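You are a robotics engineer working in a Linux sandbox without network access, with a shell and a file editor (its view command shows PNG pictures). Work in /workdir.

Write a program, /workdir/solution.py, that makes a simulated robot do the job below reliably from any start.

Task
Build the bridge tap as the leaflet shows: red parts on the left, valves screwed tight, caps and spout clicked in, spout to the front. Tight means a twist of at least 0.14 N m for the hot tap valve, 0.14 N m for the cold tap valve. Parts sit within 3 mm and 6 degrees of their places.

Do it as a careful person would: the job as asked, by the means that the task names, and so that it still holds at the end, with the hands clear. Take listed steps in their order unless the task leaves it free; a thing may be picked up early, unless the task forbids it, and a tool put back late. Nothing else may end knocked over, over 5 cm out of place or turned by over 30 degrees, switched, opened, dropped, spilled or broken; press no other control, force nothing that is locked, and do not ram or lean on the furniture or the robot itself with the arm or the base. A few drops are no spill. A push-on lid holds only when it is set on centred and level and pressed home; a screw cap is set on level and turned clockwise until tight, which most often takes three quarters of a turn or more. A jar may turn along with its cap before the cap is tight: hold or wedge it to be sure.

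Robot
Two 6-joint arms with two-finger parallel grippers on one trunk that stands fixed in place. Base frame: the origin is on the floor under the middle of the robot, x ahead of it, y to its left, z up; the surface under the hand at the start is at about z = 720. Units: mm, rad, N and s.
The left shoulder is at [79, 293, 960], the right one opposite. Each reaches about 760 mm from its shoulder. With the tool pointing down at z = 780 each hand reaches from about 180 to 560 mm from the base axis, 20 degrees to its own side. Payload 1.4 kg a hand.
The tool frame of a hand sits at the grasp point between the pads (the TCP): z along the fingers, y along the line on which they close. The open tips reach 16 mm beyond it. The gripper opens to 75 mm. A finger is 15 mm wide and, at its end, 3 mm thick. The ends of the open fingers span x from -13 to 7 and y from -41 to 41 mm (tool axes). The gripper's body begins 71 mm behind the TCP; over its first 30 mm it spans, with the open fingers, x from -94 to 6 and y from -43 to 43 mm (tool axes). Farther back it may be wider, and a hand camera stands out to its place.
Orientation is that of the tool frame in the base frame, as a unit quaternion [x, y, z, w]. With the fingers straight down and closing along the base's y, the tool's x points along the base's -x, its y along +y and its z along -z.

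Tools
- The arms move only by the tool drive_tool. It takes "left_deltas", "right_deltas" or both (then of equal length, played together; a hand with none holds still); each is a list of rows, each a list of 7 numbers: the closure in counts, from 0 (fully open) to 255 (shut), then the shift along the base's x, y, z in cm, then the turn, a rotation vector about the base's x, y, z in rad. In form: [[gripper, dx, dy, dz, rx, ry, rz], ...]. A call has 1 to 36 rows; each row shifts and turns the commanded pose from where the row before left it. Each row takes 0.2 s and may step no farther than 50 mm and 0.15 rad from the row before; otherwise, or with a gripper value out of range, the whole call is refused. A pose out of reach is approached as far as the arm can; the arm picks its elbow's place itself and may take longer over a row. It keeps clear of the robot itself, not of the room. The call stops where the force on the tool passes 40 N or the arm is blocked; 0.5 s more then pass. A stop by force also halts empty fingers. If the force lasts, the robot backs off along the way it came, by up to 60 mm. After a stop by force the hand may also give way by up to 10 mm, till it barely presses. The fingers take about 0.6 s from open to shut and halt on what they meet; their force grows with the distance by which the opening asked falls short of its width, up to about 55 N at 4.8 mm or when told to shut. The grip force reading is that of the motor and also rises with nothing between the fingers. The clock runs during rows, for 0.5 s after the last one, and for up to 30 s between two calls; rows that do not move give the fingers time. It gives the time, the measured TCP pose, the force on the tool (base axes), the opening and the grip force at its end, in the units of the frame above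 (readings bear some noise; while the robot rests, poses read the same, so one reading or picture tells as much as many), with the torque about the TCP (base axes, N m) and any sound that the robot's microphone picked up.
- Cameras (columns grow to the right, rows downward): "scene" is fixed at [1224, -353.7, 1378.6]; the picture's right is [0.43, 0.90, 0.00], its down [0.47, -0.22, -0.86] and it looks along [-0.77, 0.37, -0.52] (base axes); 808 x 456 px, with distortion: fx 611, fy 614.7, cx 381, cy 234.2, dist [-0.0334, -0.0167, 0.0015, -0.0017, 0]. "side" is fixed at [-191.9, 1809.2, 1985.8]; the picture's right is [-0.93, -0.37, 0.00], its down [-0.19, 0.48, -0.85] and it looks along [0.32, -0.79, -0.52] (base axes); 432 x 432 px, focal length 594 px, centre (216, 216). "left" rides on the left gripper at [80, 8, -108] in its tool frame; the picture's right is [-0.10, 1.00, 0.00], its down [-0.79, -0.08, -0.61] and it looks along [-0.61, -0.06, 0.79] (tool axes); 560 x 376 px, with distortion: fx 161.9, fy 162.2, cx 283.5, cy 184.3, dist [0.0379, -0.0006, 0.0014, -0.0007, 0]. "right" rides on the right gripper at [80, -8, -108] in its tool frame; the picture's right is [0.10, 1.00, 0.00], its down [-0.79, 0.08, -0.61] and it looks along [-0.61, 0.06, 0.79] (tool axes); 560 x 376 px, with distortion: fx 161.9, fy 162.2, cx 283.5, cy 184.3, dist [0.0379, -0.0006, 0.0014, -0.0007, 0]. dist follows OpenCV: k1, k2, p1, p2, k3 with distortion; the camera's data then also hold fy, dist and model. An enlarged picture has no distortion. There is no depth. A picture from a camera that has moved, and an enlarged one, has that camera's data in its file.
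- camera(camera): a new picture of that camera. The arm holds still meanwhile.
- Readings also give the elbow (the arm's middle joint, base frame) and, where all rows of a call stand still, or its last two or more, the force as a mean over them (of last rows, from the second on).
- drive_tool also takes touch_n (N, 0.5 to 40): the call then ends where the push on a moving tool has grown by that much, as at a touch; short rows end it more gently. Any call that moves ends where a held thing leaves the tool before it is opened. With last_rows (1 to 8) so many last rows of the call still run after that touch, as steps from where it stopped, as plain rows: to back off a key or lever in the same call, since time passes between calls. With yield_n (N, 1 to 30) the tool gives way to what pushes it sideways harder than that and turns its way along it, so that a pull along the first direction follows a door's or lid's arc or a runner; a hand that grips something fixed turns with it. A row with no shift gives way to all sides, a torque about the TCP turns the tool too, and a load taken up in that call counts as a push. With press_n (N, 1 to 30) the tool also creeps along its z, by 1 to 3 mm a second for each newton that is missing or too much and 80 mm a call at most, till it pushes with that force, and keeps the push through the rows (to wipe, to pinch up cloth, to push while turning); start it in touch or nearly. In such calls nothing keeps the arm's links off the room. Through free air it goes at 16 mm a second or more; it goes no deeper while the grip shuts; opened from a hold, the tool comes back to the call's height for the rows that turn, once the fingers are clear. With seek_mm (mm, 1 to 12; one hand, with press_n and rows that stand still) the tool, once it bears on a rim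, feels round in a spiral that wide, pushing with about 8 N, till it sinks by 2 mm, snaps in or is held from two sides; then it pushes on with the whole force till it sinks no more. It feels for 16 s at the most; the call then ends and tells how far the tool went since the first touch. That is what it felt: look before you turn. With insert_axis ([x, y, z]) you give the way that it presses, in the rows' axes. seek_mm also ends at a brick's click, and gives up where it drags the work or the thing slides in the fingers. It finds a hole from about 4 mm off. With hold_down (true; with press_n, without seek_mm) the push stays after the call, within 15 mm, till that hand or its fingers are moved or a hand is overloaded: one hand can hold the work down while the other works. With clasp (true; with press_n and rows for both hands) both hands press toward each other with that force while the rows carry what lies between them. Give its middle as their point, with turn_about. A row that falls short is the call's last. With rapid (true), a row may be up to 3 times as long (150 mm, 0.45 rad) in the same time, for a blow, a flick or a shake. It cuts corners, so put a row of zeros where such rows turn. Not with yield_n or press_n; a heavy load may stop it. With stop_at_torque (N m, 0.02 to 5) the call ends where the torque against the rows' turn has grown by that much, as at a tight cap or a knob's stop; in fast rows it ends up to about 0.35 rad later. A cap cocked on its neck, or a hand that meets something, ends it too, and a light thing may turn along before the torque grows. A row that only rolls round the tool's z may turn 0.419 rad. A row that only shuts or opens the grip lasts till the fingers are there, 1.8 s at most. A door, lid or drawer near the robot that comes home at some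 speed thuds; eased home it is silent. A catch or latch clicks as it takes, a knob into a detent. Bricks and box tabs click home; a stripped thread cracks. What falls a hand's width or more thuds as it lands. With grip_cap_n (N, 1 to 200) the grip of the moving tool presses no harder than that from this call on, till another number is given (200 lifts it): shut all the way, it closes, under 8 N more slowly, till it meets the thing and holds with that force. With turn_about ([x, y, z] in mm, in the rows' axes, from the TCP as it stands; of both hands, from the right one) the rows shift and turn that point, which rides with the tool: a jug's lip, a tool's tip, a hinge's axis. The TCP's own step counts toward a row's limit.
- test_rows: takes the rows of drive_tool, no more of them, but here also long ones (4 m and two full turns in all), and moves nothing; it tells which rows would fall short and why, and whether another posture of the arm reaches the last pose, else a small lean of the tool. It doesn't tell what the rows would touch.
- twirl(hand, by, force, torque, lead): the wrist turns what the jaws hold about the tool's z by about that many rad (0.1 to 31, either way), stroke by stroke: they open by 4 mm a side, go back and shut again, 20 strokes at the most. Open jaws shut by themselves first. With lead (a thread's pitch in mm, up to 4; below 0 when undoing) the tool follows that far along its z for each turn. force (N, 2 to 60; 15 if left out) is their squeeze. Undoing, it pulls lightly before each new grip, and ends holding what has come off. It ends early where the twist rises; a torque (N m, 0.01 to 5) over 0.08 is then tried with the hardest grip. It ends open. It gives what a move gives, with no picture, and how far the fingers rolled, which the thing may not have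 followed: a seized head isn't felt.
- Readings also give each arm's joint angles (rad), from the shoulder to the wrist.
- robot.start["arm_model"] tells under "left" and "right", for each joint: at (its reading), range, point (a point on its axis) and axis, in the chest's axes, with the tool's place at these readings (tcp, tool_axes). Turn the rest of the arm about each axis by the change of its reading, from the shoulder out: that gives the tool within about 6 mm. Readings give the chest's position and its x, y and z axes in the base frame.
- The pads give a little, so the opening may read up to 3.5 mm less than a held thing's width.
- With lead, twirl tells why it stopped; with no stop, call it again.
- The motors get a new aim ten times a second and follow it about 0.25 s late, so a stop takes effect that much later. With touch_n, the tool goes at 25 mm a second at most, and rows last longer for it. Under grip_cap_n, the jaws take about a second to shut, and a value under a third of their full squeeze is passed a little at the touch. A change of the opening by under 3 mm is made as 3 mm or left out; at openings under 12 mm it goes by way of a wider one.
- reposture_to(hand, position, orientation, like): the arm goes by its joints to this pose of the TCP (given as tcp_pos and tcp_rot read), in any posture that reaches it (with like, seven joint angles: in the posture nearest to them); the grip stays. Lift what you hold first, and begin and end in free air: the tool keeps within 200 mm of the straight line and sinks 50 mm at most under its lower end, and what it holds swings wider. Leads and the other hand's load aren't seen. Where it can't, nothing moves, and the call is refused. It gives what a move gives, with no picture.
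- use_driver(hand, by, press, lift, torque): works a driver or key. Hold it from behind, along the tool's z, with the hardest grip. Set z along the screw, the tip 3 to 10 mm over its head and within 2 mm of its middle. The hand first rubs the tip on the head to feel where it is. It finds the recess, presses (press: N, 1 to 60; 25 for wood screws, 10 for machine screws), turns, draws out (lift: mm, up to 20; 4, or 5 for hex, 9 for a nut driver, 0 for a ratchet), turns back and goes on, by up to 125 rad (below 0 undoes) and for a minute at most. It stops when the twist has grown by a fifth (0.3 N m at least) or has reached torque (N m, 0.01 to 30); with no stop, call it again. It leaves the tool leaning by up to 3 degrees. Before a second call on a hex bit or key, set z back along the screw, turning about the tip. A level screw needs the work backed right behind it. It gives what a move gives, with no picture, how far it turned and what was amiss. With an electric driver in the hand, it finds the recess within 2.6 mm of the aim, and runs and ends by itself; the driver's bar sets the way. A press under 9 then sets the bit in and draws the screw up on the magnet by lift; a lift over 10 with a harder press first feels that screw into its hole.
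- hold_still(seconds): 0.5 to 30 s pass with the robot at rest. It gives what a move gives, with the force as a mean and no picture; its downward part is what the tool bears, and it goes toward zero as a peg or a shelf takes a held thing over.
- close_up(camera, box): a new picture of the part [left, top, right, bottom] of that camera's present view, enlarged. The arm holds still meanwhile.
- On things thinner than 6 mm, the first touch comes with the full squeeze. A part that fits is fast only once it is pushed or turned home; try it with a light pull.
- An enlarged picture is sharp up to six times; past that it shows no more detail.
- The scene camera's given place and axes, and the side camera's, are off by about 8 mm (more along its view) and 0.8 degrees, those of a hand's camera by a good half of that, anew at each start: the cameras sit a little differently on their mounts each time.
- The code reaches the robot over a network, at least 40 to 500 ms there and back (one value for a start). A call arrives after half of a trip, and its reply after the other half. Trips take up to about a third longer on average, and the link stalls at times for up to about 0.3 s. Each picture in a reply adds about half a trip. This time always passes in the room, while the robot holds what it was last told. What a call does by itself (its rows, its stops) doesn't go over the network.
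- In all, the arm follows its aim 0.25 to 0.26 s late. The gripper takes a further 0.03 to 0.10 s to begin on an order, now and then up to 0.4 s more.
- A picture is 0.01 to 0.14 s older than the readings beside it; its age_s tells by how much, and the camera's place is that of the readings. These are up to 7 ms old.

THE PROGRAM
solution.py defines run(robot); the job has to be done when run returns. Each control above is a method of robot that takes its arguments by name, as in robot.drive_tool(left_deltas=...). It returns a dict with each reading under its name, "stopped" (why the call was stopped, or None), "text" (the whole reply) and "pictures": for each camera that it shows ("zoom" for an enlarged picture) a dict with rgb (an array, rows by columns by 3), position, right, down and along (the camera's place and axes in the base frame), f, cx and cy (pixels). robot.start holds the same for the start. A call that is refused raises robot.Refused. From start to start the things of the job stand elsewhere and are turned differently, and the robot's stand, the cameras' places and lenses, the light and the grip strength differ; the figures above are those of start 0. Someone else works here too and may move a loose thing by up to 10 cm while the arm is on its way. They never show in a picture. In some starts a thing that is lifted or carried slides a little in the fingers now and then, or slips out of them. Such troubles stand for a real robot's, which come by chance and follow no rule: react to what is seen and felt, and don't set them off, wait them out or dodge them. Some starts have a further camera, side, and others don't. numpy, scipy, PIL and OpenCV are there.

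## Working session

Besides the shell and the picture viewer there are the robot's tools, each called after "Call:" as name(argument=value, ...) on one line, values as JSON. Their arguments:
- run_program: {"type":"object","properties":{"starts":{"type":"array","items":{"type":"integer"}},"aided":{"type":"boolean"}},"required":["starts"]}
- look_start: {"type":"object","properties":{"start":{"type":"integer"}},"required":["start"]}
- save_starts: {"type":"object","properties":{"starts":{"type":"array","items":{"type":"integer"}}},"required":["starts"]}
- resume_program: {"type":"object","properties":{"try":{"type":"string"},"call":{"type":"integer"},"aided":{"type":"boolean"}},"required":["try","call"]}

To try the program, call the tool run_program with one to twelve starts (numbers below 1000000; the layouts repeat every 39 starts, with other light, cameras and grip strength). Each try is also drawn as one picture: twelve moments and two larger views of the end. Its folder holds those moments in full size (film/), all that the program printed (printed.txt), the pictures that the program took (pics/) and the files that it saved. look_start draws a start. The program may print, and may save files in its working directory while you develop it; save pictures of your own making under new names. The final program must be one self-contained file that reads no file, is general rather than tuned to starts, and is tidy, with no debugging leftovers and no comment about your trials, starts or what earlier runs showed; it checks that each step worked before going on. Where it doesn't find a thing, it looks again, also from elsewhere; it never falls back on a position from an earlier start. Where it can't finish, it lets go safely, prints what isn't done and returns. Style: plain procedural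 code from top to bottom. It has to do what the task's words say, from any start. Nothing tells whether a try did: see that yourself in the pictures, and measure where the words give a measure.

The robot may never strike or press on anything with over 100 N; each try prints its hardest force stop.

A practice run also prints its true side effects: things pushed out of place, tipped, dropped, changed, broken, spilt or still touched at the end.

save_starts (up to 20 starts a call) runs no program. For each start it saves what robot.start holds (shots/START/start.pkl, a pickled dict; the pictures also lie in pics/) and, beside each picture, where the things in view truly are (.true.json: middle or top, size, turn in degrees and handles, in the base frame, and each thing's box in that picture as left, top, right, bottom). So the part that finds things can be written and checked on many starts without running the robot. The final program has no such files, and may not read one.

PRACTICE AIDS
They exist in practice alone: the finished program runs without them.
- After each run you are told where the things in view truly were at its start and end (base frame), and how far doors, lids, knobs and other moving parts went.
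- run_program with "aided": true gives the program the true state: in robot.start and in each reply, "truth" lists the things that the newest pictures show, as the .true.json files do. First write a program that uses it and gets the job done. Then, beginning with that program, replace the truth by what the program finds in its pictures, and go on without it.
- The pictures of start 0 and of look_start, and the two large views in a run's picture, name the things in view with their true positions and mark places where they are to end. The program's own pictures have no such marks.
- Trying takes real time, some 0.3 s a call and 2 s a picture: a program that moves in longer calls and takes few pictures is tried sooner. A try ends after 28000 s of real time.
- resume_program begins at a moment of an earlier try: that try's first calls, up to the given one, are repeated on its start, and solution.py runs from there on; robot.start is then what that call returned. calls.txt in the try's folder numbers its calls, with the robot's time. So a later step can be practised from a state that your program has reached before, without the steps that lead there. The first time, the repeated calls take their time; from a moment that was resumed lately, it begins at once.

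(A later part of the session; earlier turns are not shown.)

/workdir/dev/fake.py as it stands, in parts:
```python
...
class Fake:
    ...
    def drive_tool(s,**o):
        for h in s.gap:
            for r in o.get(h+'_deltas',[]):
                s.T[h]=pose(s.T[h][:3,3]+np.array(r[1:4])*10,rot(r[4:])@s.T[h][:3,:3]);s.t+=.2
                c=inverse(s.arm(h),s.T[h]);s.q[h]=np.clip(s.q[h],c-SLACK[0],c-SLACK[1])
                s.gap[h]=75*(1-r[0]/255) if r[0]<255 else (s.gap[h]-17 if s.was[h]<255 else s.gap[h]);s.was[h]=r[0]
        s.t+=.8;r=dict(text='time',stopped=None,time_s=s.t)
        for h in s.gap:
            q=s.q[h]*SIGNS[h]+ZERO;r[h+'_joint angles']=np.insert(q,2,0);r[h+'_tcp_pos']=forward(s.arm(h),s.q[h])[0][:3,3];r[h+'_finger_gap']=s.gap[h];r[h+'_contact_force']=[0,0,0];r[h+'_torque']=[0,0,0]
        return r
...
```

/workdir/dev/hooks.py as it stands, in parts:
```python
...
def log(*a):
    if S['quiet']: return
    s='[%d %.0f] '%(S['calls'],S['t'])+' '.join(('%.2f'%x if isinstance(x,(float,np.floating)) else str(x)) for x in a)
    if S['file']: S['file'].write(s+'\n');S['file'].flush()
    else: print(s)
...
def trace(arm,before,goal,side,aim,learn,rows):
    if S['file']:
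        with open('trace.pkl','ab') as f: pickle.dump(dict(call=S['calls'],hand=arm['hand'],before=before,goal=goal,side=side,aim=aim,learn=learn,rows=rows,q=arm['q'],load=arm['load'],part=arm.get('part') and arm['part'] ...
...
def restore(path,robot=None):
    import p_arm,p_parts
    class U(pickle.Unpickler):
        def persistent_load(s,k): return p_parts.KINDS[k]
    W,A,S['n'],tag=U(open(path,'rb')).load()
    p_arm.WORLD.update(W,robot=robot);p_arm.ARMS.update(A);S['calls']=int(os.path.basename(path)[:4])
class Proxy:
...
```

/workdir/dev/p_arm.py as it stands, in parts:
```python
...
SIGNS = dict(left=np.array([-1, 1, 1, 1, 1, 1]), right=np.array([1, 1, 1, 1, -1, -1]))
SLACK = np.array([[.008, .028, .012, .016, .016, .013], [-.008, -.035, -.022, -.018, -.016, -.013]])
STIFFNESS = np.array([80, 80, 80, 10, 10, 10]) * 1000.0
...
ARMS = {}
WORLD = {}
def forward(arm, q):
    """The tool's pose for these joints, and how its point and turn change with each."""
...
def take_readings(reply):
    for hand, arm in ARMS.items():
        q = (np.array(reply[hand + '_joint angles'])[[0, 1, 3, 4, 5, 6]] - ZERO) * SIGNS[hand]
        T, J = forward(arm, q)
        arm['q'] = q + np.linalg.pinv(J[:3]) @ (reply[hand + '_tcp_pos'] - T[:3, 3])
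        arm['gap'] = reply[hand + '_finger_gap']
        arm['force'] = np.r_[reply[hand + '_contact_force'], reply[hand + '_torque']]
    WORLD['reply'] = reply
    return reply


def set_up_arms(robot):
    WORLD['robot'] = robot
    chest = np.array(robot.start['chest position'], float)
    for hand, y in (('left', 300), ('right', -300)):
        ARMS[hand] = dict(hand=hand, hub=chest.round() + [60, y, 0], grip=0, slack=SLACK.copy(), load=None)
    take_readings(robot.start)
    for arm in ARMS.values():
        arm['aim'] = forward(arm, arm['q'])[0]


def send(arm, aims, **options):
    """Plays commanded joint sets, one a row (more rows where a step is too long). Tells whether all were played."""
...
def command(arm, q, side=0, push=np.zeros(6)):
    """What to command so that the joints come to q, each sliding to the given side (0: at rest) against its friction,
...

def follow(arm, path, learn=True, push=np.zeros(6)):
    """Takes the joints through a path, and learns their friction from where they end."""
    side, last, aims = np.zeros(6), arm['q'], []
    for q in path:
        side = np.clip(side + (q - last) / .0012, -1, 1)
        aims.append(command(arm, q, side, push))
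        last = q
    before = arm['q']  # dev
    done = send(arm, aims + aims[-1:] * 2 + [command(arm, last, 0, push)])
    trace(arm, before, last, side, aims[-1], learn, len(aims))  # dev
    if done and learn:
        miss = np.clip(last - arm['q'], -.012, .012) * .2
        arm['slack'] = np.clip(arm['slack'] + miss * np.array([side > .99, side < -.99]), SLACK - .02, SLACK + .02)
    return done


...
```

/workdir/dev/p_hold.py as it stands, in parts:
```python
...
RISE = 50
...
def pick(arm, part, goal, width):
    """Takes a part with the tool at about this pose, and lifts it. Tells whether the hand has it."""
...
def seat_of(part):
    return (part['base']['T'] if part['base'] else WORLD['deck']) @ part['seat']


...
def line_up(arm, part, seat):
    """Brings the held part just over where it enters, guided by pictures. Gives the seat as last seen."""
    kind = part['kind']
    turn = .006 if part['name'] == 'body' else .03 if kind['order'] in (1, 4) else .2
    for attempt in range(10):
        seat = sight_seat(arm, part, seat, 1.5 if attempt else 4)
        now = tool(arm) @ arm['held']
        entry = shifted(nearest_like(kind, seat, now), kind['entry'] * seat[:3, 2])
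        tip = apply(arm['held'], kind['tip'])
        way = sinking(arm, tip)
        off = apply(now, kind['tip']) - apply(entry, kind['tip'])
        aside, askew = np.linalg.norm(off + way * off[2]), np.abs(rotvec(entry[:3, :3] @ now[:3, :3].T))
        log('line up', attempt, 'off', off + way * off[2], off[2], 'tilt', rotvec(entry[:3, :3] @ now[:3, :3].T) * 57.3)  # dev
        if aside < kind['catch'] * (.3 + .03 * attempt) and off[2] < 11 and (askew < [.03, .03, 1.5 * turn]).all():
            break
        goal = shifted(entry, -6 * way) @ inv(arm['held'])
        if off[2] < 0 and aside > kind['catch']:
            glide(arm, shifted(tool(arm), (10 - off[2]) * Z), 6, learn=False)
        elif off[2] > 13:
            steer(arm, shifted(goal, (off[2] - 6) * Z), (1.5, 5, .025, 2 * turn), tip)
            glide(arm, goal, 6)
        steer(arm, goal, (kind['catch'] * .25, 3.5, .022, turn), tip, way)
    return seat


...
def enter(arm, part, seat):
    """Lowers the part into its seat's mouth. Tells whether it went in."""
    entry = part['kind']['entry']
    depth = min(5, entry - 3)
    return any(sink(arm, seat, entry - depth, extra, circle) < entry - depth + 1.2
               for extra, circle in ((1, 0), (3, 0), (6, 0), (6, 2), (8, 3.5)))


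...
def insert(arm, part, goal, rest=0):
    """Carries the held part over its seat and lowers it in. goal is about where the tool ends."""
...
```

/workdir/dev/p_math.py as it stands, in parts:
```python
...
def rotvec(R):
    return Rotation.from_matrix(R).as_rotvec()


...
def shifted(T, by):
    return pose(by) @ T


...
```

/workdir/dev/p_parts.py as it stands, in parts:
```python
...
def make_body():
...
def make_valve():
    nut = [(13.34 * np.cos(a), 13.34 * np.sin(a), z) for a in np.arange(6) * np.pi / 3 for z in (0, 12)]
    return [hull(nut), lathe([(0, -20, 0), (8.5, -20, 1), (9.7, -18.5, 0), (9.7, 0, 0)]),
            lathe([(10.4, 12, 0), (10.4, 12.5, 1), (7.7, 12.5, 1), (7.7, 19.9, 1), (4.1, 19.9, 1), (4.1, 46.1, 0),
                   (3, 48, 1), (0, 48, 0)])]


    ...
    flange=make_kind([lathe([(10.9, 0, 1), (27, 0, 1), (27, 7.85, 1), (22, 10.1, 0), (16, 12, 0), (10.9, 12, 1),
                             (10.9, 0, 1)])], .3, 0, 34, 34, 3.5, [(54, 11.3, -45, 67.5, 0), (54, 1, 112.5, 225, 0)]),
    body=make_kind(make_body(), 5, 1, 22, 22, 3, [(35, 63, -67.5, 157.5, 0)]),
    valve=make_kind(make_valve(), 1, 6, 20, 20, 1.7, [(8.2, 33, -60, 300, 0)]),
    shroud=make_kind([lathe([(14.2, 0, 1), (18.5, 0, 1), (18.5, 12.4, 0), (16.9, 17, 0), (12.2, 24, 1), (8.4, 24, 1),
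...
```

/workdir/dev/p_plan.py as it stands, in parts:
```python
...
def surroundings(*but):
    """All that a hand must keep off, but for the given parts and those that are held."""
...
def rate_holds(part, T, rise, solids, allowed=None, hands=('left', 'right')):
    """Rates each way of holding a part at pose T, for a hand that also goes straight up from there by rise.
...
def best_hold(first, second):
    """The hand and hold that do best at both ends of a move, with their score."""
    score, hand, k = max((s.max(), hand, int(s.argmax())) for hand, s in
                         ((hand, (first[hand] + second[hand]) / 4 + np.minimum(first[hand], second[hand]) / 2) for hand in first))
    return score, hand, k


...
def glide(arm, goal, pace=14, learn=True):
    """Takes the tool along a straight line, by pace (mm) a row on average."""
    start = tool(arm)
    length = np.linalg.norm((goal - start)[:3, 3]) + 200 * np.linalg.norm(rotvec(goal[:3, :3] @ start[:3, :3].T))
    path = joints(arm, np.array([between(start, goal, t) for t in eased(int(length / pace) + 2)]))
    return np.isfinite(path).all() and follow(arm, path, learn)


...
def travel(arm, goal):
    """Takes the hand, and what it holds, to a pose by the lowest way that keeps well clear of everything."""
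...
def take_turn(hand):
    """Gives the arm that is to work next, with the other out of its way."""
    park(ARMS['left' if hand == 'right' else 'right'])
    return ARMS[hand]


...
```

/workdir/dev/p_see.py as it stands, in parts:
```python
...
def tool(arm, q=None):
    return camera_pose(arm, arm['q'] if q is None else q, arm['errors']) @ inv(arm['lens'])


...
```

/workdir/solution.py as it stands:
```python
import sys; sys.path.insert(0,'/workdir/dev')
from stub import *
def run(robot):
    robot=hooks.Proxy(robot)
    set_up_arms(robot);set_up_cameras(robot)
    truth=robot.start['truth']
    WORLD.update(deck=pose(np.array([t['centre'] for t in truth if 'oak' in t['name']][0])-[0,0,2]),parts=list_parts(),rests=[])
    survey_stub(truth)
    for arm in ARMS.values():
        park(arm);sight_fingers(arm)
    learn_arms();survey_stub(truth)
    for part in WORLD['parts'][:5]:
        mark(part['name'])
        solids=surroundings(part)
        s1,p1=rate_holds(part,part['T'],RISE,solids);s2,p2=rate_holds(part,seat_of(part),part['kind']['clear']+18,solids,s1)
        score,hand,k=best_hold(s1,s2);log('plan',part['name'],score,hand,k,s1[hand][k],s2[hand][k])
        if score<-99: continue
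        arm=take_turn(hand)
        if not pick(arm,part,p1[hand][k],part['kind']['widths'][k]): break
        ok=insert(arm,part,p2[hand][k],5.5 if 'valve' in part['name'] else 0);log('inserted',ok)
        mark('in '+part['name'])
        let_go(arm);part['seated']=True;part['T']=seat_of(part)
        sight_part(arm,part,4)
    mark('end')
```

Call:
run_program(starts=[3,4,15], aided=true)

```text
start 3: the program ran to its end; ended at 174 s after 61 calls; force stops 0; side effects: none; picture: runs/021_start3/film.png
truly, at the start (base frame, mm): deck flange middle [341.0, 222.0, 726.0], turned -173.0 degrees; deck flange middle [437.0, 407.0, 744.0], turned -14.0 degrees; bridge body middle [452.0, -29.0, 777.0], turned -88.0 degrees; valve shroud middle [342.0, -139.0, 732.0], turned 80.0 degrees; cross handle middle [329.0, 51.0, 728.0], turned 11.0 degrees; valve shroud middle [574.0, -197.0, 750.0], turned 28.0 degrees; cross handle middle [395.0, -310.0, 746.0], turned 99.0 degrees; spout bush middle [322.0, 131.0, 737.0], turned 31.0 degrees; hot tap valve middle [655.0, -185.0, 774.0], turned -90.0 degrees; hot index cap middle [420.0, -185.0, 744.0], turned -90.0 degrees; cold tap valve middle [655.0, -250.0, 774.0], turned -90.0 degrees; cold index cap middle [431.0, -229.0, 744.0], turned -73.0 degrees; swan neck spout middle [611.0, 287.0, 760.0], turned 110.0 degrees; oak tap deck middle [560.0, 10.0, 770.0], turned -90.0 degrees; tap kit board middle [540.0, 10.0, 740.0], turned -90.0 degrees
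truly, at the end (base frame, mm): deck flange middle [309.0, 309.0, 726.0], turned 180.0 degrees; deck flange middle [559.0, 100.0, 774.0], turned -61.0 degrees; bridge body middle [452.0, -29.0, 777.0], turned -88.0 degrees; valve shroud middle [342.0, -139.0, 732.0], turned 80.0 degrees; cross handle middle [329.0, 51.0, 728.0], turned 11.0 degrees; valve shroud middle [574.0, -197.0, 750.0], turned 28.0 degrees; cross handle middle [395.0, -310.0, 746.0], turned 99.0 degrees; spout bush middle [322.0, 131.0, 737.0], turned 31.0 degrees; hot tap valve middle [655.0, -185.0, 774.0], turned -90.0 degrees; hot index cap middle [420.0, -185.0, 744.0], turned -90.0 degrees; cold tap valve middle [655.0, -250.0, 774.0], turned -90.0 degrees; cold index cap middle [431.0, -229.0, 744.0], turned -73.0 degrees; swan neck spout middle [611.0, 287.0, 760.0], turned 111.0 degrees; tap kit board middle [540.0, 10.0, 740.0], turned -90.0 degrees; oak tap deck middle [560.0, 10.0, 770.0], turned -90.0 degrees

start 4: the program ran to its end; ended at 435 s after 217 calls; force stops 0; side effects: none; picture: runs/021_start4/film.png
truly, at the start (base frame, mm): deck flange middle [481.0, 218.0, 744.0], turned -115.0 degrees; deck flange middle [332.0, 313.0, 726.0], turned 52.0 degrees; bridge body middle [428.0, -25.0, 777.0], turned -114.0 degrees; valve shroud middle [575.0, -185.0, 750.0], turned -90.0 degrees; cross handle middle [342.0, -200.0, 728.0], turned 74.0 degrees; valve shroud middle [575.0, -255.0, 750.0], turned -90.0 degrees; cross handle middle [496.0, -333.0, 746.0], turned 1.0 degrees; spout bush middle [353.0, 148.0, 737.0], turned 41.0 degrees; hot tap valve middle [655.0, -185.0, 774.0], turned -90.0 degrees; hot index cap middle [420.0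, -185.0, 744.0], turned -90.0 degrees; cold tap valve middle [655.0, -250.0, 774.0], turned -90.0 degrees; cold index cap middle [419.0, -259.0, 744.0], turned 36.0 degrees; swan neck spout middle [611.0, 287.0, 760.0], turned 110.0 degrees; oak tap deck middle [560.0, 10.0, 770.0], turned -90.0 degrees; tap kit board middle [540.0, 10.0, 740.0], turned -90.0 degrees
truly, at the end (base frame, mm): deck flange middle [560.0, -79.0, 774.0], turned 179.0 degrees; deck flange middle [560.0, 100.0, 774.0], turned 30.0 degrees; bridge body middle [560.0, 10.0, 819.0], turned -90.0 degrees; valve shroud middle [575.0, -185.0, 750.0], turned -90.0 degrees; cross handle middle [342.0, -200.0, 728.0], turned 74.0 degrees; valve shroud middle [575.0, -255.0, 750.0], turned -90.0 degrees; cross handle middle [496.0, -333.0, 746.0], turned 1.0 degrees; spout bush middle [353.0, 148.0, 737.0], turned 41.0 degrees; hot tap valve middle [560.0, 100.0, 870.0], turned -66.0 degrees; hot index cap middle [420.0, -185.0, 744.0], turned -90.0 degrees; cold tap valve middle [560.0, -80.0, 870.0], turned -44.0 degrees; cold index cap middle [419.0, -259.0, 744.0], turned 36.0 degrees; swan neck spout middle [611.0, 287.0, 760.0], turned 112.0 degrees; oak tap deck middle [560.0, 10.0, 770.0], turned -90.0 degrees; tap kit board middle [540.0, 10.0, 740.0], turned -90.0 degrees; bridge tap leaflet middle [855.0, 143.0, 853.0], turned -92.0 degrees

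start 15: the program ran to its end; ended at 412 s after 225 calls; force stops 0; side effects: none; picture: runs/021_start15/film.png
truly, at the start (base frame, mm): deck flange middle [459.0, 234.0, 744.0], turned -166.0 degrees; deck flange middle [348.0, 290.0, 726.0], turned -139.0 degrees; bridge body middle [428.0, -40.0, 777.0], turned -90.0 degrees; valve shroud middle [328.0, -16.0, 732.0], turned 90.0 degrees; cross handle middle [324.0, -135.0, 728.0], turned 96.0 degrees; valve shroud middle [491.0, -252.0, 750.0], turned 1.0 degrees; cross handle middle [432.0, -388.0, 746.0], turned -78.0 degrees; spout bush middle [463.0, 161.0, 755.0], turned 77.0 degrees; hot tap valve middle [655.0, -235.0, 774.0], turned -90.0 degrees; hot index cap middle [420.0, -235.0, 744.0], turned -90.0 degrees; cold tap valve middle [655.0, -300.0, 774.0], turned -90.0 degrees; cold index cap middle [420.0, -295.0, 744.0], turned -90.0 degrees; swan neck spout middle [611.0, 237.0, 760.0], turned 110.0 degrees; oak tap deck middle [560.0, -40.0, 770.0], turned -90.0 degrees; tap kit board middle [540.0, -40.0, 740.0], turned -90.0 degrees
truly, at the end (base frame, mm): deck flange middle [559.0, -131.0, 774.0], turned 165.0 degrees; deck flange middle [559.0, 50.0, 774.0], turned -164.0 degrees; bridge body middle [560.0, -41.0, 819.0], turned -90.0 degrees; valve shroud middle [328.0, -16.0, 732.0], turned 90.0 degrees; cross handle middle [324.0, -135.0, 728.0], turned 96.0 degrees; valve shroud middle [491.0, -252.0, 750.0], turned 1.0 degrees; cross handle middle [432.0, -388.0, 746.0], turned -78.0 degrees; spout bush middle [422.0, 110.0, 755.0], turned 78.0 degrees; hot tap valve middle [560.0, 49.0, 870.0], turned -58.0 degrees; hot index cap middle [420.0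, -235.0, 744.0], turned -90.0 degrees; cold tap valve middle [560.0, -131.0, 870.0], turned -44.0 degrees; cold index cap middle [420.0, -295.0, 744.0], turned -90.0 degrees; swan neck spout middle [611.0, 237.0, 760.0], turned 112.0 degrees; oak tap deck middle [560.0, -40.0, 770.0], turned -90.0 degrees; tap kit board middle [540.0, -40.0, 740.0], turned -90.0 degrees; bridge tap leaflet middle [852.0, 150.0, 853.0], turned -86.0 degrees
```

```bash
cd /workdir/runs; sed -n '/MARK left/,$p' 021_start15/log.txt | grep -v -e travel -e MARK | cut -c1-130; cat > /workdir/dev/tr.py <<'E'
import sys;sys.path.insert(0,'/workdir/dev')
import pickle,glob
from p_arm import *
def load(d):
    L=[]
    with open(d+'/trace.pkl','rb') as f:
        while 1:
            try: L.append(pickle.load(f))
            except EOFError: return L
if __name__=='__main__':
  for d in sys.argv[1:]:
    L=load(d)
    for hand in('left','right'):
      for part in (None,'flange','body','valve','shroud','handle','cap','bush','spout'):
        A=[l for l in L if l['hand']==hand and l['learn'] and (l['part'] or 'None').split()[-1]==str(part)]
        if len(A)<3: continue
        arm=dict(hub=np.array([60,300 if hand=='left' else -300,960.]))
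        out=[]
        for j in range(6):
            v=[]
            for sg in(1,-1):
                x=[(l['aim']-l['q'])[j]*1e3 for l in A if l['side'][j]*sg>.99 and (l['q']-l['before'])[j]*sg>.003]
                v.append('%4.0f(%2d)'%(np.median(x),len(x)) if x else '   -    ')
            out.append('/'.join(v))
        print(d[-7:],hand[0],'%6s'%part,' | '.join(out))
E
python3 ../dev/tr.py 021_start3 021_start4 021_start15
```

```text
[34 92] plan left flange 6.00 left 10 6.00 6.00
[38 107] #17 left flange 0.78 [ 2.16 -0.51 -2.44]
[40 111] steer 1 [-0.73 -0.   -0.33  0.04  0.34  0.15]
[42 115] steer 1 [-0.42 -0.28  0.19 -0.2   0.39 -0.15]
[43 116] gripped left flange 51.10 54
[47 128] #18 seat 0.72 [ 0.2  0.7 -1.5] held 0.71 [ 6.6 -0.2 19.6]
[47 128] line up 0 off [-4.95  2.07  0.  ] 18.60 tilt [ 0.69 -0.11 -0.  ]
[48 130] steer 1 [ 0.62 -0.25 -0.13  0.4   0.19  0.02]
[50 133] steer 1 [ 0.09  0.16 -0.68 -0.01  0.18 -0.04]
[51 133] #19 seat 0.71 [-2.  -1.3  1. ] held 0.71 [ 6.7 -0.2 19.5]
[51 133] line up 1 off [1.56 1.23 0.  ] 7.40 tilt [-0.03  0.77 -0.  ]
[52 135] steer 1 [ 0.94  0.07 -0.21  0.17  0.09  0.03]
[53 135] #20 seat 0.71 [-0.3 -0.6  0.3] held 0.71 [ 6.7 -0.2 19.5]
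[53 135] line up 2 off [-0.66  0.44  0.  ] 6.42 tilt [ 0.11  0.33 -0.  ]
[54 136] sink 29 1 0 [-1.2   1.35 32.12]
[55 138] sink 29 3 0 [-0.9   1.45 32.12]
[56 139] sink 29 6 0 [-0.99  1.37 32.01]
[57 147] sink 29 6 2 [ 2.19  0.06 25.03]
[58 150] lower [ 2.51 -0.17  3.68] [-3.5  1.7 -0.8]
[59 151] sink 0 4 0 [ 2.22  0.09 -2.25]
[59 151] inserted True
[63 155] #21 left flange 0.79 [ 0.09 -1.45 -1.76]
[63 155] plan right flange 4.20 right 12 3.62 5.94
[67 173] #22 right flange 0.74 [5.07 2.85 0.57]
[68 175] steer 0 [ 0.44  0.17 -0.32  0.12 -0.15 -0.03]
[72 181] steer 3 [-0.04  0.35  0.32  0.17 -0.12  0.02]
[73 183] gripped right flange 51.40 54
[76 193] #23 seat 0.62 [ 1.4 -0.2 -0.5] held 0.64 [ 7.1 -0.  16.7]
[76 193] line up 0 off [-7.32 -0.13  0.  ] 17.97 tilt [-0.04  0.42  0.  ]
[80 199] steer 4 [ 0.73  0.19  0.75 -0.06 -0.08  0.04]
[81 201] steer 0 [ 0.37 -0.38  0.46  0.03 -0.25 -0.01]
[82 201] #24 seat 0.64 [ 0.3 -0.2 -0.1] held 0.59 [ 7.2  0.  16.5]
[82 201] line up 1 off [-0.98  0.49  0.  ] 4.57 tilt [ 0.06 -0.39 -0.  ]
[83 202] sink 29 1 0 [-1.43  0.83 31.17]
[84 204] sink 29 3 0 [-0.65  1.52 29.42]
[85 207] lower [1.18 0.47 3.59] [0.6 1.  0.2]
[86 208] sink 0 4 0 [ 0.44  1.87 -1.97]
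[86 208] inserted True
[90 213] #25 right flange 0.76 [ 2.79  1.32 -1.14]
[90 213] plan body 5.95 right 386 5.93 6.00
[92 218] #26 body 0.57 [ 3.98  3.21 -0.06]
[94 221] steer 1 [-0.37  0.41  0.25 -0.07  0.14  0.04]
[95 223] steer 0 [-0.15 -0.38 -0.14 -0.05  0.07  0.02]
[96 225] gripped body 33.80 35
[99 232] #27 seat 0.53 [ 3.3 -1.1  3.7] held 0.53 [51.9  0.1 48.1]
[99 232] line up 0 off [-10.86  -3.19   0.  ] 8.67 tilt [ 0.96 -0.77  0.05]
[107 244] steer 8 [0.11 2.5  0.77 0.37 0.44 0.81]
[108 244] #28 seat 0.56 [-0.4 -0.5  0.1] held 0.54 [52.   0.1 47.9]
[108 244] line up 1 off [ 0.17 -1.33  0.  ] 3.24 tilt [0.45 0.44 0.01]
[111 248] steer 3 [ 0.68 -0.01  0.76  0.03  0.22 -0.61]
[112 248] #29 seat 0.58 [-3.  -0.8  2.1] held 0.53 [52.   0.1 47.9]
[112 248] line up 2 off [2.95 1.07 0.  ] 1.27 tilt [ 0.01  0.42 -0.25]
[120 259] steer 8 [ 1.3  -0.2   1.82  0.34 -0.36  0.14]
[121 259] #30 seat 0.61 [1.7 2.2 0.8] held 0.54 [52.   0.1 47.9]
[121 259] line up 3 off [-2.76 -1.96  0.  ] -1.23 tilt [0.62 0.43 0.39]
[122 262] REPLY ['stopped in row 6 (right hand): the arm was blocked; the commanded pose is now the measured one'] []
[125 266] steer 3 [ 0.32 -0.24 -0.14  0.03  0.35 -0.29]
[126 266] #31 seat 0.56 [-1.3 -2.2  1.1] held 0.53 [51.9  0.  48.2]
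[126 266] line up 4 off [1.52 2.62 0.  ] 5.28 tilt [ 0.13  0.88 -0.12]
[127 268] steer 1 [-0.93 -0.29  0.42  0.48  0.54  0.39]
[128 268] #32 seat 0.61 [-0.5 -0.4  0.4] held 0.54 [52.   0.1 48.1]
[128 268] line up 5 off [1.08 0.61 0.  ] 4.17 tilt [0.49 0.73 0.07]
[129 269] sink 17 1 0 [-0.05 -0.12 15.83]
[130 272] lower [ 4.66  2.46 10.48] [ 0.2  1.1 -6.2]
[131 273] sink 0 4 0 [3.59 2.61 1.12]
[132 274] sink 0 8 0 [ 3.58  2.82 -4.31]
[132 274] inserted True
[136 279] #33 body 0.58 [2.92 0.48 0.18]
[136 279] plan hot valve 5.96 right 14 5.96 5.96
[138 283] #34 hot valve 0.49 [ 0.55 -0.72 -0.92]
[145 294] steer 6 [ 0.    0.01 -0.79  0.23 -0.05  0.21]
[151 304] steer 5 [-0.5  -0.46 -0.53  0.2  -0.    0.17]
[152 305] gripped hot valve 7.70 8.20
[155 313] #35 seat 0.63 [-0.5 -3.   2.7] held 0.31 [23.7  0.2 34.4]
[155 313] line up 0 off [4.03 6.39 0.  ] 19.06 tilt [-0.72  0.89  0.  ]
[159 319] steer 4 [-0.14 -0.25 -0.13  0.31 -0.17  0.1 ]
[168 332] steer 8 [-3.8  -4.67 -0.19 -0.12  0.17 -0.05]
[169 332] #36 seat 0.61 [-0.1  1.6 -0.1] held 0.32 [23.7  0.1 34.5]
[169 332] line up 1 off [1.71 0.27 0.  ] 6.71 tilt [0.3  0.07 0.  ]
[177 344] steer 8 [-2.86 -0.52 -0.47  0.28  0.11 -0.04]
[178 344] #37 seat 0.61 [ 0.  -0.1 -0.2] held 0.33 [23.8  0.1 34.4]
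[178 344] line up 2 off [1.14 0.28 0.  ] 7.88 tilt [0.37 0.21 0.  ]
[186 355] steer 8 [-2.33 -1.33 -0.76  0.02  0.05  0.01]
[187 355] #38 seat 0.63 [ 0.5 -0.6 -0.1] held 0.33 [23.5  0.2 34.9]
[187 355] line up 3 off [0.67 1.32 0.  ] 8.53 tilt [ 0.99 -0.73 -0.  ]
[189 358] steer 2 [-0.19 -0.55 -0.9  -0.08 -0.12 -0.12]
[190 358] #39 seat 0.62 [ 0.3 -0.  -0.3] held 0.33 [23.6  0.2 34.9]
[190 358] line up 4 off [-0.18  0.21  0.  ] 9.48 tilt [-0.08  0.07  0.  ]
[191 360] sink 15 1 0 [-0.33  0.88 15.71]
[192 362] lower [ 1.9   1.56 11.65] [ 0.2 -0.5 -1.8]
[193 364] sink 5.50 4 0 [0.15 2.63 2.77]
[193 364] inserted True
[197 368] #40 hot valve 0.59 [-1.87 -0.65  7.48]
[197 368] plan cold valve 5.98 right 12 6.00 5.98
[199 373] #41 cold valve 0.62 [-1.22  0.35 -0.11]
[200 377] steer 0 [ 0.23 -0.27 -0.28 -0.02 -0.24  0.04]
[204 383] steer 3 [-0.49  0.23 -0.72 -0.03  0.23  0.02]
[205 384] gripped cold valve 7.70 8.20
[208 391] #42 seat 0.65 [-1.6 -3.6 -0.1] held 0.53 [18.1 -0.  38.5]
[208 391] line up 0 off [0.44 5.04 0.  ] 23.48 tilt [-0.62  1.37 -0.01]
[209 393] steer 1 [-0.54 -0.72  0.15  0.28  0.71  0.06]
[211 396] steer 1 [-0.53  0.05  0.31 -0.   -0.14  0.01]
[212 396] #43 seat 0.66 [ 0.2  0.4 -0. ] held 0.54 [18.3 -0.  38.2]
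[212 396] line up 1 off [-0.75 -0.63  0.  ] 5.04 tilt [ 0.22 -0.6   0.  ]
[214 399] steer 2 [-0.7   0.52  0.1   0.21 -0.24  0.04]
[215 399] #44 seat 0.66 [-0.3  0.7  0.1] held 0.53 [18.3 -0.  38.2]
[215 399] line up 2 off [ 0.63 -0.85  0.  ] 5.59 tilt [ 0.17 -0.24  0.  ]
[217 402] steer 2 [ 0.6   0.26  0.14 -0.06 -0.35 -0.03]
[218 402] #45 seat 0.66 [-0.  -0.3 -0.1] held 0.54 [18.4 -0.  38.1]
[218 402] line up 3 off [-0.31  0.16  0.  ] 5.64 tilt [-0.07 -0.36  0.  ]
[219 404] sink 15 1 0 [-0.75  0.57 15.75]
[220 406] lower [ 0.86  0.38 10.55] [4.4 2.1 1.1]
[221 407] sink 5.50 4 0 [-0.25  0.4   4.06]
[221 407] inserted True
[225 412] #46 cold valve 0.64 [-3.59 -1.36  6.52]
_start3 l   None    6( 6)/  -9( 5) |   18( 5)/ -19( 7) |   11( 9)/ -16( 3) |   16( 3)/ -12( 8) |   19( 6)/ -13( 4) |   15( 6)/ -14( 5)
_start3 l flange    6( 1)/  -8( 1) |   25( 2)/   -     |    -    /   -     |    -    / -17( 2) |    -    / -16( 2) |   12( 1)/ -13( 2)
_start3 r   None    8( 5)/ -11( 5) |   22( 4)/ -26( 6) |   13( 6)/ -22( 3) |   14( 3)/ -13( 7) |   17( 4)/ -16( 6) |   14( 5)/ -15( 5)
_start4 l   None    8( 8)/ -11( 7) |   22( 8)/ -23( 8) |   14(12)/ -22( 4) |   20( 8)/ -20(14) |   15( 9)/ -14(13) |   14( 8)/ -12(10)
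_start4 l flange    7( 1)/ -11( 3) |   29( 4)/ -42( 2) |    1( 3)/ -27( 1) |   10( 2)/ -19( 4) |   13( 3)/ -20( 8) |   14( 2)/ -13( 5)
_start4 l   body    7( 1)/   -     |  -11( 2)/   -     |    -    /   -     |  -52( 1)/ -90( 3) |   12( 2)/ -15( 2) |   15( 2)/ -10( 1)
_start4 r   None    9( 6)/  -8( 6) |   25( 8)/ -26( 5) |   17( 5)/ -15( 5) |   17( 4)/ -17( 9) |   13( 6)/ -14( 9) |   13( 7)/ -18( 6)
_start4 r  valve    7( 2)/  -8( 2) |   20( 4)/   -     |   15( 3)/   -     |    7( 8)/ -31(10) |   16(17)/ -13(13) |   15(18)/ -13(12)
start15 l   None    9( 6)/  -9( 5) |   18( 6)/ -22( 7) |   19( 7)/ -26( 4) |   10( 5)/ -16( 9) |   12( 8)/ -13( 6) |   13( 7)/ -14( 6)
start15 l flange    -    /  -8( 2) |   22( 2)/   -     |    -    / -23( 1) |    5( 1)/ -23( 2) |   15( 2)/ -14( 2) |   14( 2)/ -17( 2)
start15 r   None   10( 7)/ -11( 8) |   27(14)/ -22( 4) |   16( 6)/ -11( 7) |   15(11)/ -21(13) |   15(10)/ -13(13) |   10( 8)/ -15(11)
start15 r flange    -    / -11( 1) |   20( 2)/   -     |   20( 1)/ -21( 1) |   10( 1)/ -37( 2) |   12( 3)/ -11( 2) |   11( 2)/ -14( 2)
start15 r   body    -    / -11( 3) |  -11( 3)/   -     |    -    / -47( 1) |  -86( 3)/-131( 4) |   17( 8)/  -8( 5) |    8( 6)/ -13( 4)
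start15 r  valve    7( 2)/ -11( 3) |   23( 4)/ -45( 5) |   20( 4)/   -     |    5(15)/ -29(14) |   15(11)/  -9(10) |    7(10)/ -16(11)
```

```bash
cd /workdir/runs; cat > /tmp/a.py <<'E'
import sys;sys.path.insert(0,'/workdir/dev')
from tr import *
np.set_printoptions(precision=1,suppress=True,linewidth=200)
L=[l for d in sys.argv[1:] for l in load(d) if l['learn']]
kinds=sorted({l['part'].split()[-1] for l in L if l['part']})
rows=[]
for l in L:
    arm=dict(hub=np.array([60,300 if l['hand']=='left' else -300,960.]))
    T,J=forward(arm,l['q'])
    g=J.T@np.r_[Z,np.cross(T[:3,:3]@[-44,0,-110],Z)]
    ld=J.T@np.r_[Z,np.cross(T[:3,:3]@l['load'][1],Z)]/STIFFNESS*1e3 if l['load'] else np.zeros(6)
    for j in range(6):
        sg=l['side'][j]
        if abs(sg)>.99 and (l['q']-l['before'])[j]*sg>.003:
            rows.append((j,sg,g[j],ld[j],kinds.index(l['part'].split()[-1]) if l['part'] else -1,(l['aim']-l['q'])[j]*1e3))
R=np.array(rows);j=R[:,0].astype(int);k=R[:,4].astype(int)
def res(x):
    P=x[:30].reshape(5,6);w=np.r_[x[30:],0][k];load=w*R[:,3]
    return np.r_[(R[:,1]*(P[0,j]+P[1,j]*np.abs(R[:,2])/100+P[4,j]*np.abs(load))+P[2,j]+P[3,j]*R[:,2]/100+load-R[:,5])/np.array([2,4.5,7,4,2.5,2.5])[j],x[:30]*.01]
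x=least_squares(res,np.r_[np.zeros(30),np.ones(len(kinds))],loss='soft_l1').x
np.set_printoptions(precision=2)
print(x[:30].reshape(5,6),dict(zip(kinds,x[30:].round(2))))
r=res(x)[:-30]*np.array([2,4.5,7,4,2.5,2.5])[j]
print([r[j==i].std().round(1) for i in range(6)],[(R[j==i,2].min().round(),R[j==i,2].max().round()) for i in range(6)])
E
python3 /tmp/a.py 021_start3 021_start4 021_start15
```

```text
[[  9.01   3.37  12.34  11.7   13.04  13.83]
 [  0.     5.55   1.33   7.1   16.89  -0.  ]
 [ -0.79  -1.4  -13.46   0.38   0.97  -0.78]
 [  0.     0.7   -4.08   1.77   8.22   0.  ]
 [ -0.     0.07   0.11   0.03  -0.17  -1.93]] {'body': np.float64(5.75), 'flange': np.float64(0.52), 'valve': np.float64(0.7)}
[np.float64(2.3), np.float64(4.6), np.float64(7.9), np.float64(5.6), np.float64(3.4), np.float64(3.6)] [(np.float64(0.0), np.float64(0.0)), (np.float64(-596.0), np.float64(-206.0)), (np.float64(-358.0), np.float64(-177.0)), (np.float64(-109.0), np.float64(-24.0)), (np.float64(-30.0), np.float64(31.0)), (np.float64(-0.0), np.float64(0.0))]
```

```bash
cd /workdir/runs; cat > /tmp/b.py <<'E'
import sys;sys.path.insert(0,'/workdir/dev')
from tr import *
np.set_printoptions(precision=0,suppress=True,linewidth=200)
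for d in sys.argv[1:]:
  for l in load(d):
    if l['part']=='body':
        arm=dict(hub=np.array([60,300 if l['hand']=='left' else -300,960.]))
        A,B=forward(arm,l['aim'])[0],forward(arm,l['q'])[0]
        print(l['call'],l['rows'],(l['aim']-l['q'])*1e3,(l['q']-l['before'])*1e3,np.linalg.norm((A-B)[:3,3]).round(),(np.linalg.norm(rotvec(A[:3,:3]@B[:3,:3].T))*1e3).round(),'pitch',np.degrees(np.arccos(-B[2,2])).round(),l['force'][:3])
E
python3 /tmp/b.py 021_start15 | awk 'NR<4 || NR>18'; grep -h REPLY 011*/log.txt 010*/log.txt | head; cat 011_start3/solution.py | head -40
```

```text
97 8 [  2. -73. -48. -83.  -5.  -4.] [  -2. -145.  -40.  218.   -2.    2.] 74.0 205.0 pitch 55.0 [ 0. -0. -8.]
98 16 [ -11.  -11.  -14. -137.   18.    9.] [-191.  243. -554.  290.  157.  122.] 45.0 162.0 pitch 56.0 [ 0.  0. -6.]
100 3 [ -12.  -14.  -28. -134.   20.  -11.] [ -8.  24.   2. -40.   7.  -0.] 53.0 177.0 pitch 57.0 [ 0.  1. -6.]
118 1 [  -1.  -85.  -27. -126.   15.    7.] [ 0. -1.  0. -0.  2.  5.] 87.0 238.0 pitch 56.0 [ 1.  1. -7.]
119 1 [  -0.  -87.  -26. -129.   -6.  -12.] [-0. -1. -0. -4. -0. -5.] 88.0 242.0 pitch 57.0 [ 1.  1. -7.]
120 1 [ -2. -89. -26. -86.   7.  11.] [ 1. -0. -0.  7. -0.  0.] 79.0 202.0 pitch 56.0 [ 1.  0. -7.]
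122 3 [ -0. -98. -54. -82.   0.   4.] [-0. -2. -5. 39.  2. -6.] 96.0 234.0 pitch 54.0 [-0. -0. -2.]
123 2 [ -11.  -10.  -47. -131.   17.    7.] [ -6.   4. -28.  -2.  14.   7.] 60.0 189.0 pitch 56.0 [-2. -1. -7.]
124 1 [  -2.  -46.  -26. -141.   16.  -17.] [ 1. -0. -1.  1. -0.  0.] 70.0 214.0 pitch 56.0 [ 0. -0. -7.]
125 1 [  -1.  -47.  -27. -131.   -7.  -16.] [ 0.  0. -0. -9.  0. -0.] 68.0 205.0 pitch 57.0 [ 0.  0. -6.]
127 1 [ -0. -84. -28. -76.  -9.  11.] [-0. -2.  1.  8. -7.  2.] 75.0 189.0 pitch 56.0 [-2. -0. -7.]
130 6 [ -12.   -4.    1. -130.   21.  -12.] [ -5.  12.  25. -66.  10.  -7.] 33.0 135.0 pitch 57.0 [ 0.  1. -6.]
import sys; sys.path.insert(0,'/workdir/dev')
from base0 import *
def run(robot):
    setup(robot)
    a=ARM['right']
    f=open('log.txt','w')
    def rep(tag,r):
        q,_=ik(a,a['p'],a['R'],a['q']);qc,e=ik(a,a['cp'],a['cR'],q)
        J=fk(a,q)[2].copy();J[:3]/=1000
        LOG[-1].update(tag=tag,qq=q,qc=qc)
        extra=[l for l in r['text'].split('\n') if not l.startswith(('left','right_','chest','time','right joints'))]
        if tag!='ramp': print(tag,r['time_s'],'p',a['p'],'dq',((qc-q)*1000).round(0),'tau',(J.T@a['F']).round(2),'F',a['F'],extra,file=f)
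        return q
    def line(p,R,n): 
        w=rotvec(R@a['cR'].T);return [(a['cp']+(p-a['cp'])*k/n,rot(w*k/n)@a['cR']) for k in range(1,n+1)]
    def hold(n=3): return [(a['cp'],a['cR'])]*n
    dk=np.array([t['centre'] for t in robot.start['truth'] if 'oak' in t['name']][0])
    az=np.arctan2(dk[1]+300,dk[0]-60)
    send(a,line(np.array([dk[0],dk[1],900.]),tool(az,.75),20),grip=255)
    q,_=ik(a,a['cp'],a['cR'],a['q'])
    st=np.array([1.5,3,3,3,2,2])/1000
    for sg in [1]*30+[-1]*42:
        q=q+sg*st;p,R,_=fk(a,q)
        rep('ramp',send(a,[(p,R)]*2))
    send(a,line(np.array([dk[0],dk[1],810.]),tool(az,.75),10))
    for z in (790,780,770,760):
        q0=rep('down',send(a,line(np.array([dk[0],dk[1],z]),tool(az,.75),3)+[(np.array([dk[0],dk[1],z]),tool(az,.75))]*2))
    J=fk(a,q0)[2].copy();J[:3]/=1000
    qb,_=ik(a,a['cp'],a['cR'],q0)
    for kp4 in (40,10):
      for F in (5,10,15,20,25,30,0):
        p,R,_=fk(a,qb+J[:3].T@[0,0,-F]/np.array([80,80,80,kp4,10,10]))
        r=send(a,line(p,R,6 if F else 14)+[(p,R)]*3)
        rep('push %d %d'%(kp4,F),r)
        if r['stopped']: break
    r=absorb(robot.reposture_to(hand='right',position=[dk[0],dk[1],850],orientation=Rotation.from_matrix(tool(az,.75)).as_quat().tolist()))
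    a['cp'],a['cR']=np.array([dk[0],dk[1],850.]),tool(az,.75);rep('repo',r)
    rep('hold',send(a,hold()))
    pickle.dump(LOG,open('log.pkl','wb'))
```

```bash
cd /workdir/runs; grep -h -e push -e down 011_start3/log.txt | cut -c1-260; python3 - <<'E'
import pickle,numpy as np,sys
sys.path.insert(0,'/workdir/dev')
from p_math import *
np.set_printoptions(precision=0,suppress=True,linewidth=200)
for s in (3,7):
  for l in pickle.load(open('011_start%d/log.pkl'%s,'rb')):
    if 'push' in l.get('tag','') or 'down' in l.get('tag',''): print(l['tag'],l['cp']-l['p'],rotvec(l['cR']@l['R'].T)*1e3,l['F'][:3],{k:v for k,v in l.items() if k in('stopped','st')})
E
```

```text
down 85.0 p [565.7  12.5 809.7] dq [ 3. 31.  9. -8.  7.  4.] tau [ 0.34 -0.89 -0.61 -0.21 -0.1   0.04] F [ 0.    0.7   1.6  -0.04  0.08 -0.01] []
down 86.6 p [564.8  12.4 799.6] dq [ 2. 35.  1. -4.  6.  3.] tau [ 0.4  -1.39 -0.97 -0.37 -0.1   0.04] F [ 0.1   0.9   2.4  -0.05  0.06 -0.02] []
down 88.2 p [565.3  12.5 790. ] dq [ 3. 35.  2. -5.  6.  4.] tau [-0.29 -1.12 -0.75 -0.26  0.08 -0.02] F [ 0.6  -0.2   2.   -0.05  0.08  0.  ] []
down 89.9 p [567.1  13.7 784.8] dq [ 2. 43.  3. -5.  6.  5.] tau [ 0.54 -2.03 -1.06 -0.31 -0.13  0.06] F [-1.2   0.4   3.9  -0.05  0.06 -0.04] []
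push 40 5 92.3 p [573.2  18.4 783.5] dq [ 0. 64. 24. 66.  4.  4.] tau [-0.16 -3.83 -2.72 -1.19  0.03 -0.01] F [1.5  0.6  6.1  0.   0.02 0.01] []
push 40 10 94.8 p [574.2  19.7 781.6] dq [ -0.  94.  44. 103.   6.   4.] tau [ 0.09 -7.3  -4.45 -1.34 -0.07 -0.01] F [ 1.    0.7  13.7  -0.48  0.81  0.05] []
push 40 15 97.3 p [573.5  19.2 780.2] dq [  0. 128.  65. 119.   8.   5.] tau [  0.02 -10.    -5.84  -1.3   -0.03  -0.02] F [ 1.5   0.9  20.   -1.07  1.7   0.04] []
push 40 20 100.2 p [575.4  19.8 784.2] dq [  1. 170.  86. 143.   7.   4.] tau [-0.09 -1.87 -1.2   0.06  0.13  0.04] F [ 1.8   1.2   4.5  -0.67  0.94 -0.13] ['stops so far: 1', 'stopped in row 9 (right hand): the arm was blocked (hand on something outside); the
push 10 5 102.7 p [619.8  47.3 858.1] dq [  0.  63. 213. 124.   4.   1.] tau [ 0.1   0.68  1.5   0.95 -0.04  0.01] F [-5.1  -3.   -0.2   0.03 -0.04  0.01] ['stops so far: 1']
push 10 10 105.2 p [596.8  33.5 823.7] dq [ -0. 100. 178. 126.   5.   3.] tau [-0.07 -0.4  -0.95 -0.66 -0.01  0.01] F [ 3.    1.7  -0.2   0.06 -0.03  0.02] ['stops so far: 1']
push 10 15 107.6 p [567.8  15.3 786.8] dq [  0. 139. 117. 147.   6.   5.] tau [ 0.44 -0.98 -2.32 -1.53 -0.1   0.02] F [ 6.5   4.9  -0.7  -0.03  0.01  0.  ] ['stops so far: 1']
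push 10 20 110.0 p [553.6   6.9 785.8] dq [  0. 216.  77. 202.   8.   5.] tau [-0.53 -1.86 -2.73 -1.66  0.16 -0.04] F [ 6.4   2.9   1.    0.04 -0.07  0.  ] ['stops so far: 1']
push 10 25 112.5 p [538.6  -3.1 784.3] dq [  1. 290.  42. 246.   9.   7.] tau [-0.29 -3.21 -3.78 -2.1   0.09 -0.01] F [ 6.7   3.6   3.3   0.05 -0.07 -0.02] ['stops so far: 1']
push 10 30 115.0 p [523.2 -11.2 783.3] dq [ -0. 360.  19. 280.  11.   7.] tau [-0.29 -5.05 -5.   -2.54  0.05 -0.01] F [ 6.8   3.6   6.8   0.1  -0.08  0.01] ['stops so far: 1']
push 10 0 119.0 p [640.6  60.2 891.4] dq [  1.   4. 299.  63.   4.   2.] tau [-0.2  -0.22  1.45  1.17  0.05 -0.02] F [-8.   -5.3   1.4  -0.04  0.04  0.  ] ['stops so far: 1']
down [ -6.  -2. -20.] [-18.  26.  -4.] [0. 1. 2.] {}
down [ -5.  -2. -20.] [-18.  26.  -4.] [0. 1. 2.] {}
down [ -5.  -2. -20.] [-18.  26.  -4.] [ 1. -0.  2.] {}
down [ -7.  -4. -25.] [-22.  34.  -5.] [-1.  0.  4.] {}
push 40 5 [-30. -19. -53.] [-81. 131.  -5.] [2. 1. 6.] {}
push 40 10 [-48. -31. -80.] [-128.  203.   -7.] [ 1.  1. 14.] {}
push 40 15 [ -67.  -42. -105.] [-167.  264.   -9.] [ 2.  1. 20.] {}
push 40 20 [ -89.  -56. -133.] [-213.  338.   -6.] [2. 1. 4.] {}
push 10 5 [ -86.  -54. -134.] [-212.  339.   -3.] [-5. -3. -0.] {}
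push 10 10 [ -91.  -57. -131.] [-214.  343.   -5.] [ 3.  2. -0.] {}
push 10 15 [ -93.  -58. -121.] [-215.  341.   -7.] [ 6.  5. -1.] {}
push 10 20 [-110.  -69. -143.] [-265.  418.   -8.] [6. 3. 1.] {}
push 10 25 [-128.  -80. -160.] [-309.  489.   -9.] [7. 4. 3.] {}
push 10 30 [-146.  -92. -173.] [-354.  556.  -11.] [7. 4. 7.] {}
down [ -6.  -2. -14.] [-4. 22. -9.] [1. 0. 2.] {}
down [ -6.  -2. -16.] [-5. 24. -9.] [ 1. -1.  2.] {}
down [ -6.  -3. -24.] [-5. 24. -9.] [-1. -2.  8.] {}
down [ -6.  -2. -32.] [-3. 26. -8.] [-2. -2. 13.] {}
push 40 5 [-31. -13. -56.] [-50. 133.  -5.] [-4. -2. 13.] {}
push 40 10 [-51. -21. -79.] [-82. 208.  -3.] [-6. -2. 19.] {}
push 40 15 [-70. -29. -99.] [-112.  276.   -4.] [-10.  -4.  24.] {}
push 40 20 [-112.  -46. -128.] [-187.  465.   -3.] [0. 0. 2.] {}
push 10 5 [-107.  -43. -127.] [-181.  454.   -3.] [-5. -2.  0.] {}
push 10 10 [-114.  -47. -123.] [-186.  463.   -2.] [ 3.  1. -1.] {}
push 10 15 [-117.  -49. -119.] [-192.  474.   -5.] [ 4.  2. -1.] {}
push 10 20 [-132.  -55. -137.] [-221.  539.   -5.] [6. 3. 2.] {}
push 10 25 [-151.  -62. -151.] [-248.  617.  -17.] [7. 2. 2.] {}
push 10 30 [-164.  -68. -161.] [-269.  662.  -20.] [6. 3. 5.] {}
```

```bash
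cd /workdir/dev; python3 - <<'E'
s=open('p_arm.py').read()
s=s.replace("SLACK = np.array([[.008, .028, .012, .016, .016, .013], [-.008, -.035, -.022, -.018, -.016, -.013]])","""FRICTION = np.array([.009, .0035, .012, .012, .0145, .0135])  # by how much a sliding joint trails its command
LEVERAGE = np.array([0, 5.5e-5, 1.3e-5, 7e-5, 0, 0])  # and how much more for each mm that the hand stands out from it
DROOP = np.array([.0008, .003, .003, .001, -.001, .0008])""")
s=s.replace("slack=SLACK.copy()","slack=np.zeros((2, 6))")
a=s.index("    T, J = forward(arm, q)\n    if arm['load']");b=s.index("def follow(")
s=s[:a]+'''    T, J = forward(arm, q)
    load = np.zeros(6)
    if arm['load']:
        weight, centre = arm['load']
        load = weight * J.T @ np.r_[Z, np.cross(T[:3, :3] @ centre, Z)] / STIFFNESS
    levers = J.T @ np.r_[Z, np.cross(T[:3, :3] @ [-44, 0, -110], Z)]
    band = FRICTION + LEVERAGE * np.abs(levers) + .06 * np.abs(load) + (arm['slack'][0] - arm['slack'][1]) / 2
    return q - DROOP + arm['slack'].mean(0) + side * band + load + J.T @ push / STIFFNESS


'''+s[b:]
s=s.replace("SLACK - .02, SLACK + .02)","-.012, .012)")
open('p_arm.py','w').write(s)
s=open('fake.py').read()
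s=s.replace("s.q[h]=np.clip(s.q[h],c-SLACK[0],c-SLACK[1])","a=dict(ARMS[h],slack=np.zeros((2,6)));s.q[h]=np.clip(s.q[h],2*c-command(a,c,1),2*c-command(a,c,-1))")
open('fake.py','w').write(s)
s=open('p_parts.py').read()
s=s.replace("(10.9, 0, 1)])], .3,","(10.9, 0, 1)])], .5,").replace("make_body(), 5,","make_body(), 5.7,").replace("make_valve(), 1,","make_valve(), .7,")
open('p_parts.py','w').write(s)
s=open('p_hold.py').read()
s=s.replace("((1, 0), (3, 0), (6, 0), (6, 2), (8, 3.5))","((2, 0), (5, 1.2), (7, 2.2), (9, 3.5))")
s=s.replace("""    for attempt in range(10):
        seat = sight_seat""","""    hover = 6 + .6 * kind['weight']
    for attempt in range(10):
        seat = sight_seat""").replace("off[2] < 11 and","off[2] < hover + 5 and").replace("-6 * way","-hover * way").replace("off[2] > 13:","off[2] > hover + 7:").replace("(off[2] - 6)","(off[2] - hover)")
open('p_hold.py','w').write(s)
s=open('hooks.py').read()
s=s.replace("    p_arm.WORLD.update(W,robot=robot)","    p_arm.WORLD.update(W,robot=robot)")
open('hooks.py','w').write(s)
E
ls ../runs/021_start15/m; cat > ../solution.py <<'E'
import sys; sys.path.insert(0,'/workdir/dev')
from stub import *
def run(robot):
    robot=hooks.Proxy(robot)
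    hooks.restore('/workdir/runs/021_start15/m/0090.pkl',robot)
    for a in ARMS.values(): a['slack']=np.zeros((2,6))
    part=WORLD['parts'][2]
    solids=surroundings(part)
    s1,p1=rate_holds(part,part['T'],RISE,solids);s2,p2=rate_holds(part,seat_of(part),part['kind']['clear']+18,solids,s1)
    score,hand,k=best_hold(s1,s2)
    arm=take_turn(hand)
    pick(arm,part,p1[hand][k],part['kind']['widths'][k])
    travel(arm,shifted(p2[hand][k],70*Z))
    T=tool(arm)
    for k in range(8):
        for dz in (11+3*k,0):
            glide(arm,shifted(T,dz*Z),6+k,learn=False);log(dz,(tool(arm)-T)[:3,3],arm['force'])
    # stay inside the friction band for long, near its upper edge
    for k in range(4):
        send(arm,[command(arm,arm['q'],np.array([0,-.9,-.8,-.9,0,0]))]*(3+3*k));log('edge',(tool(arm)-T)[:3,3],(arm['aim']-forward(arm,arm['q'])[0])[:3,3])
        send(arm,[command(arm,arm['q'],np.array([0,.9,.8,.9,0,0]))]*(3+3*k));log('edge',(tool(arm)-T)[:3,3],(arm['aim']-forward(arm,arm['q'])[0])[:3,3])
    log(insert(arm,part,p2[hand][k]))
E
sed -i 's/    for k in range(8):/    goal=p2[hand][k]\n    for k in range(8):/; s/insert(arm,part,p2\[hand\]\[k\])/insert(arm,part,goal)/' ../solution.py
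```

```text
0034.pkl
0059.pkl
0063.pkl
0086.pkl
0090.pkl
0132.pkl
0136.pkl
0193.pkl
0197.pkl
0221.pkl
0225.pkl
```

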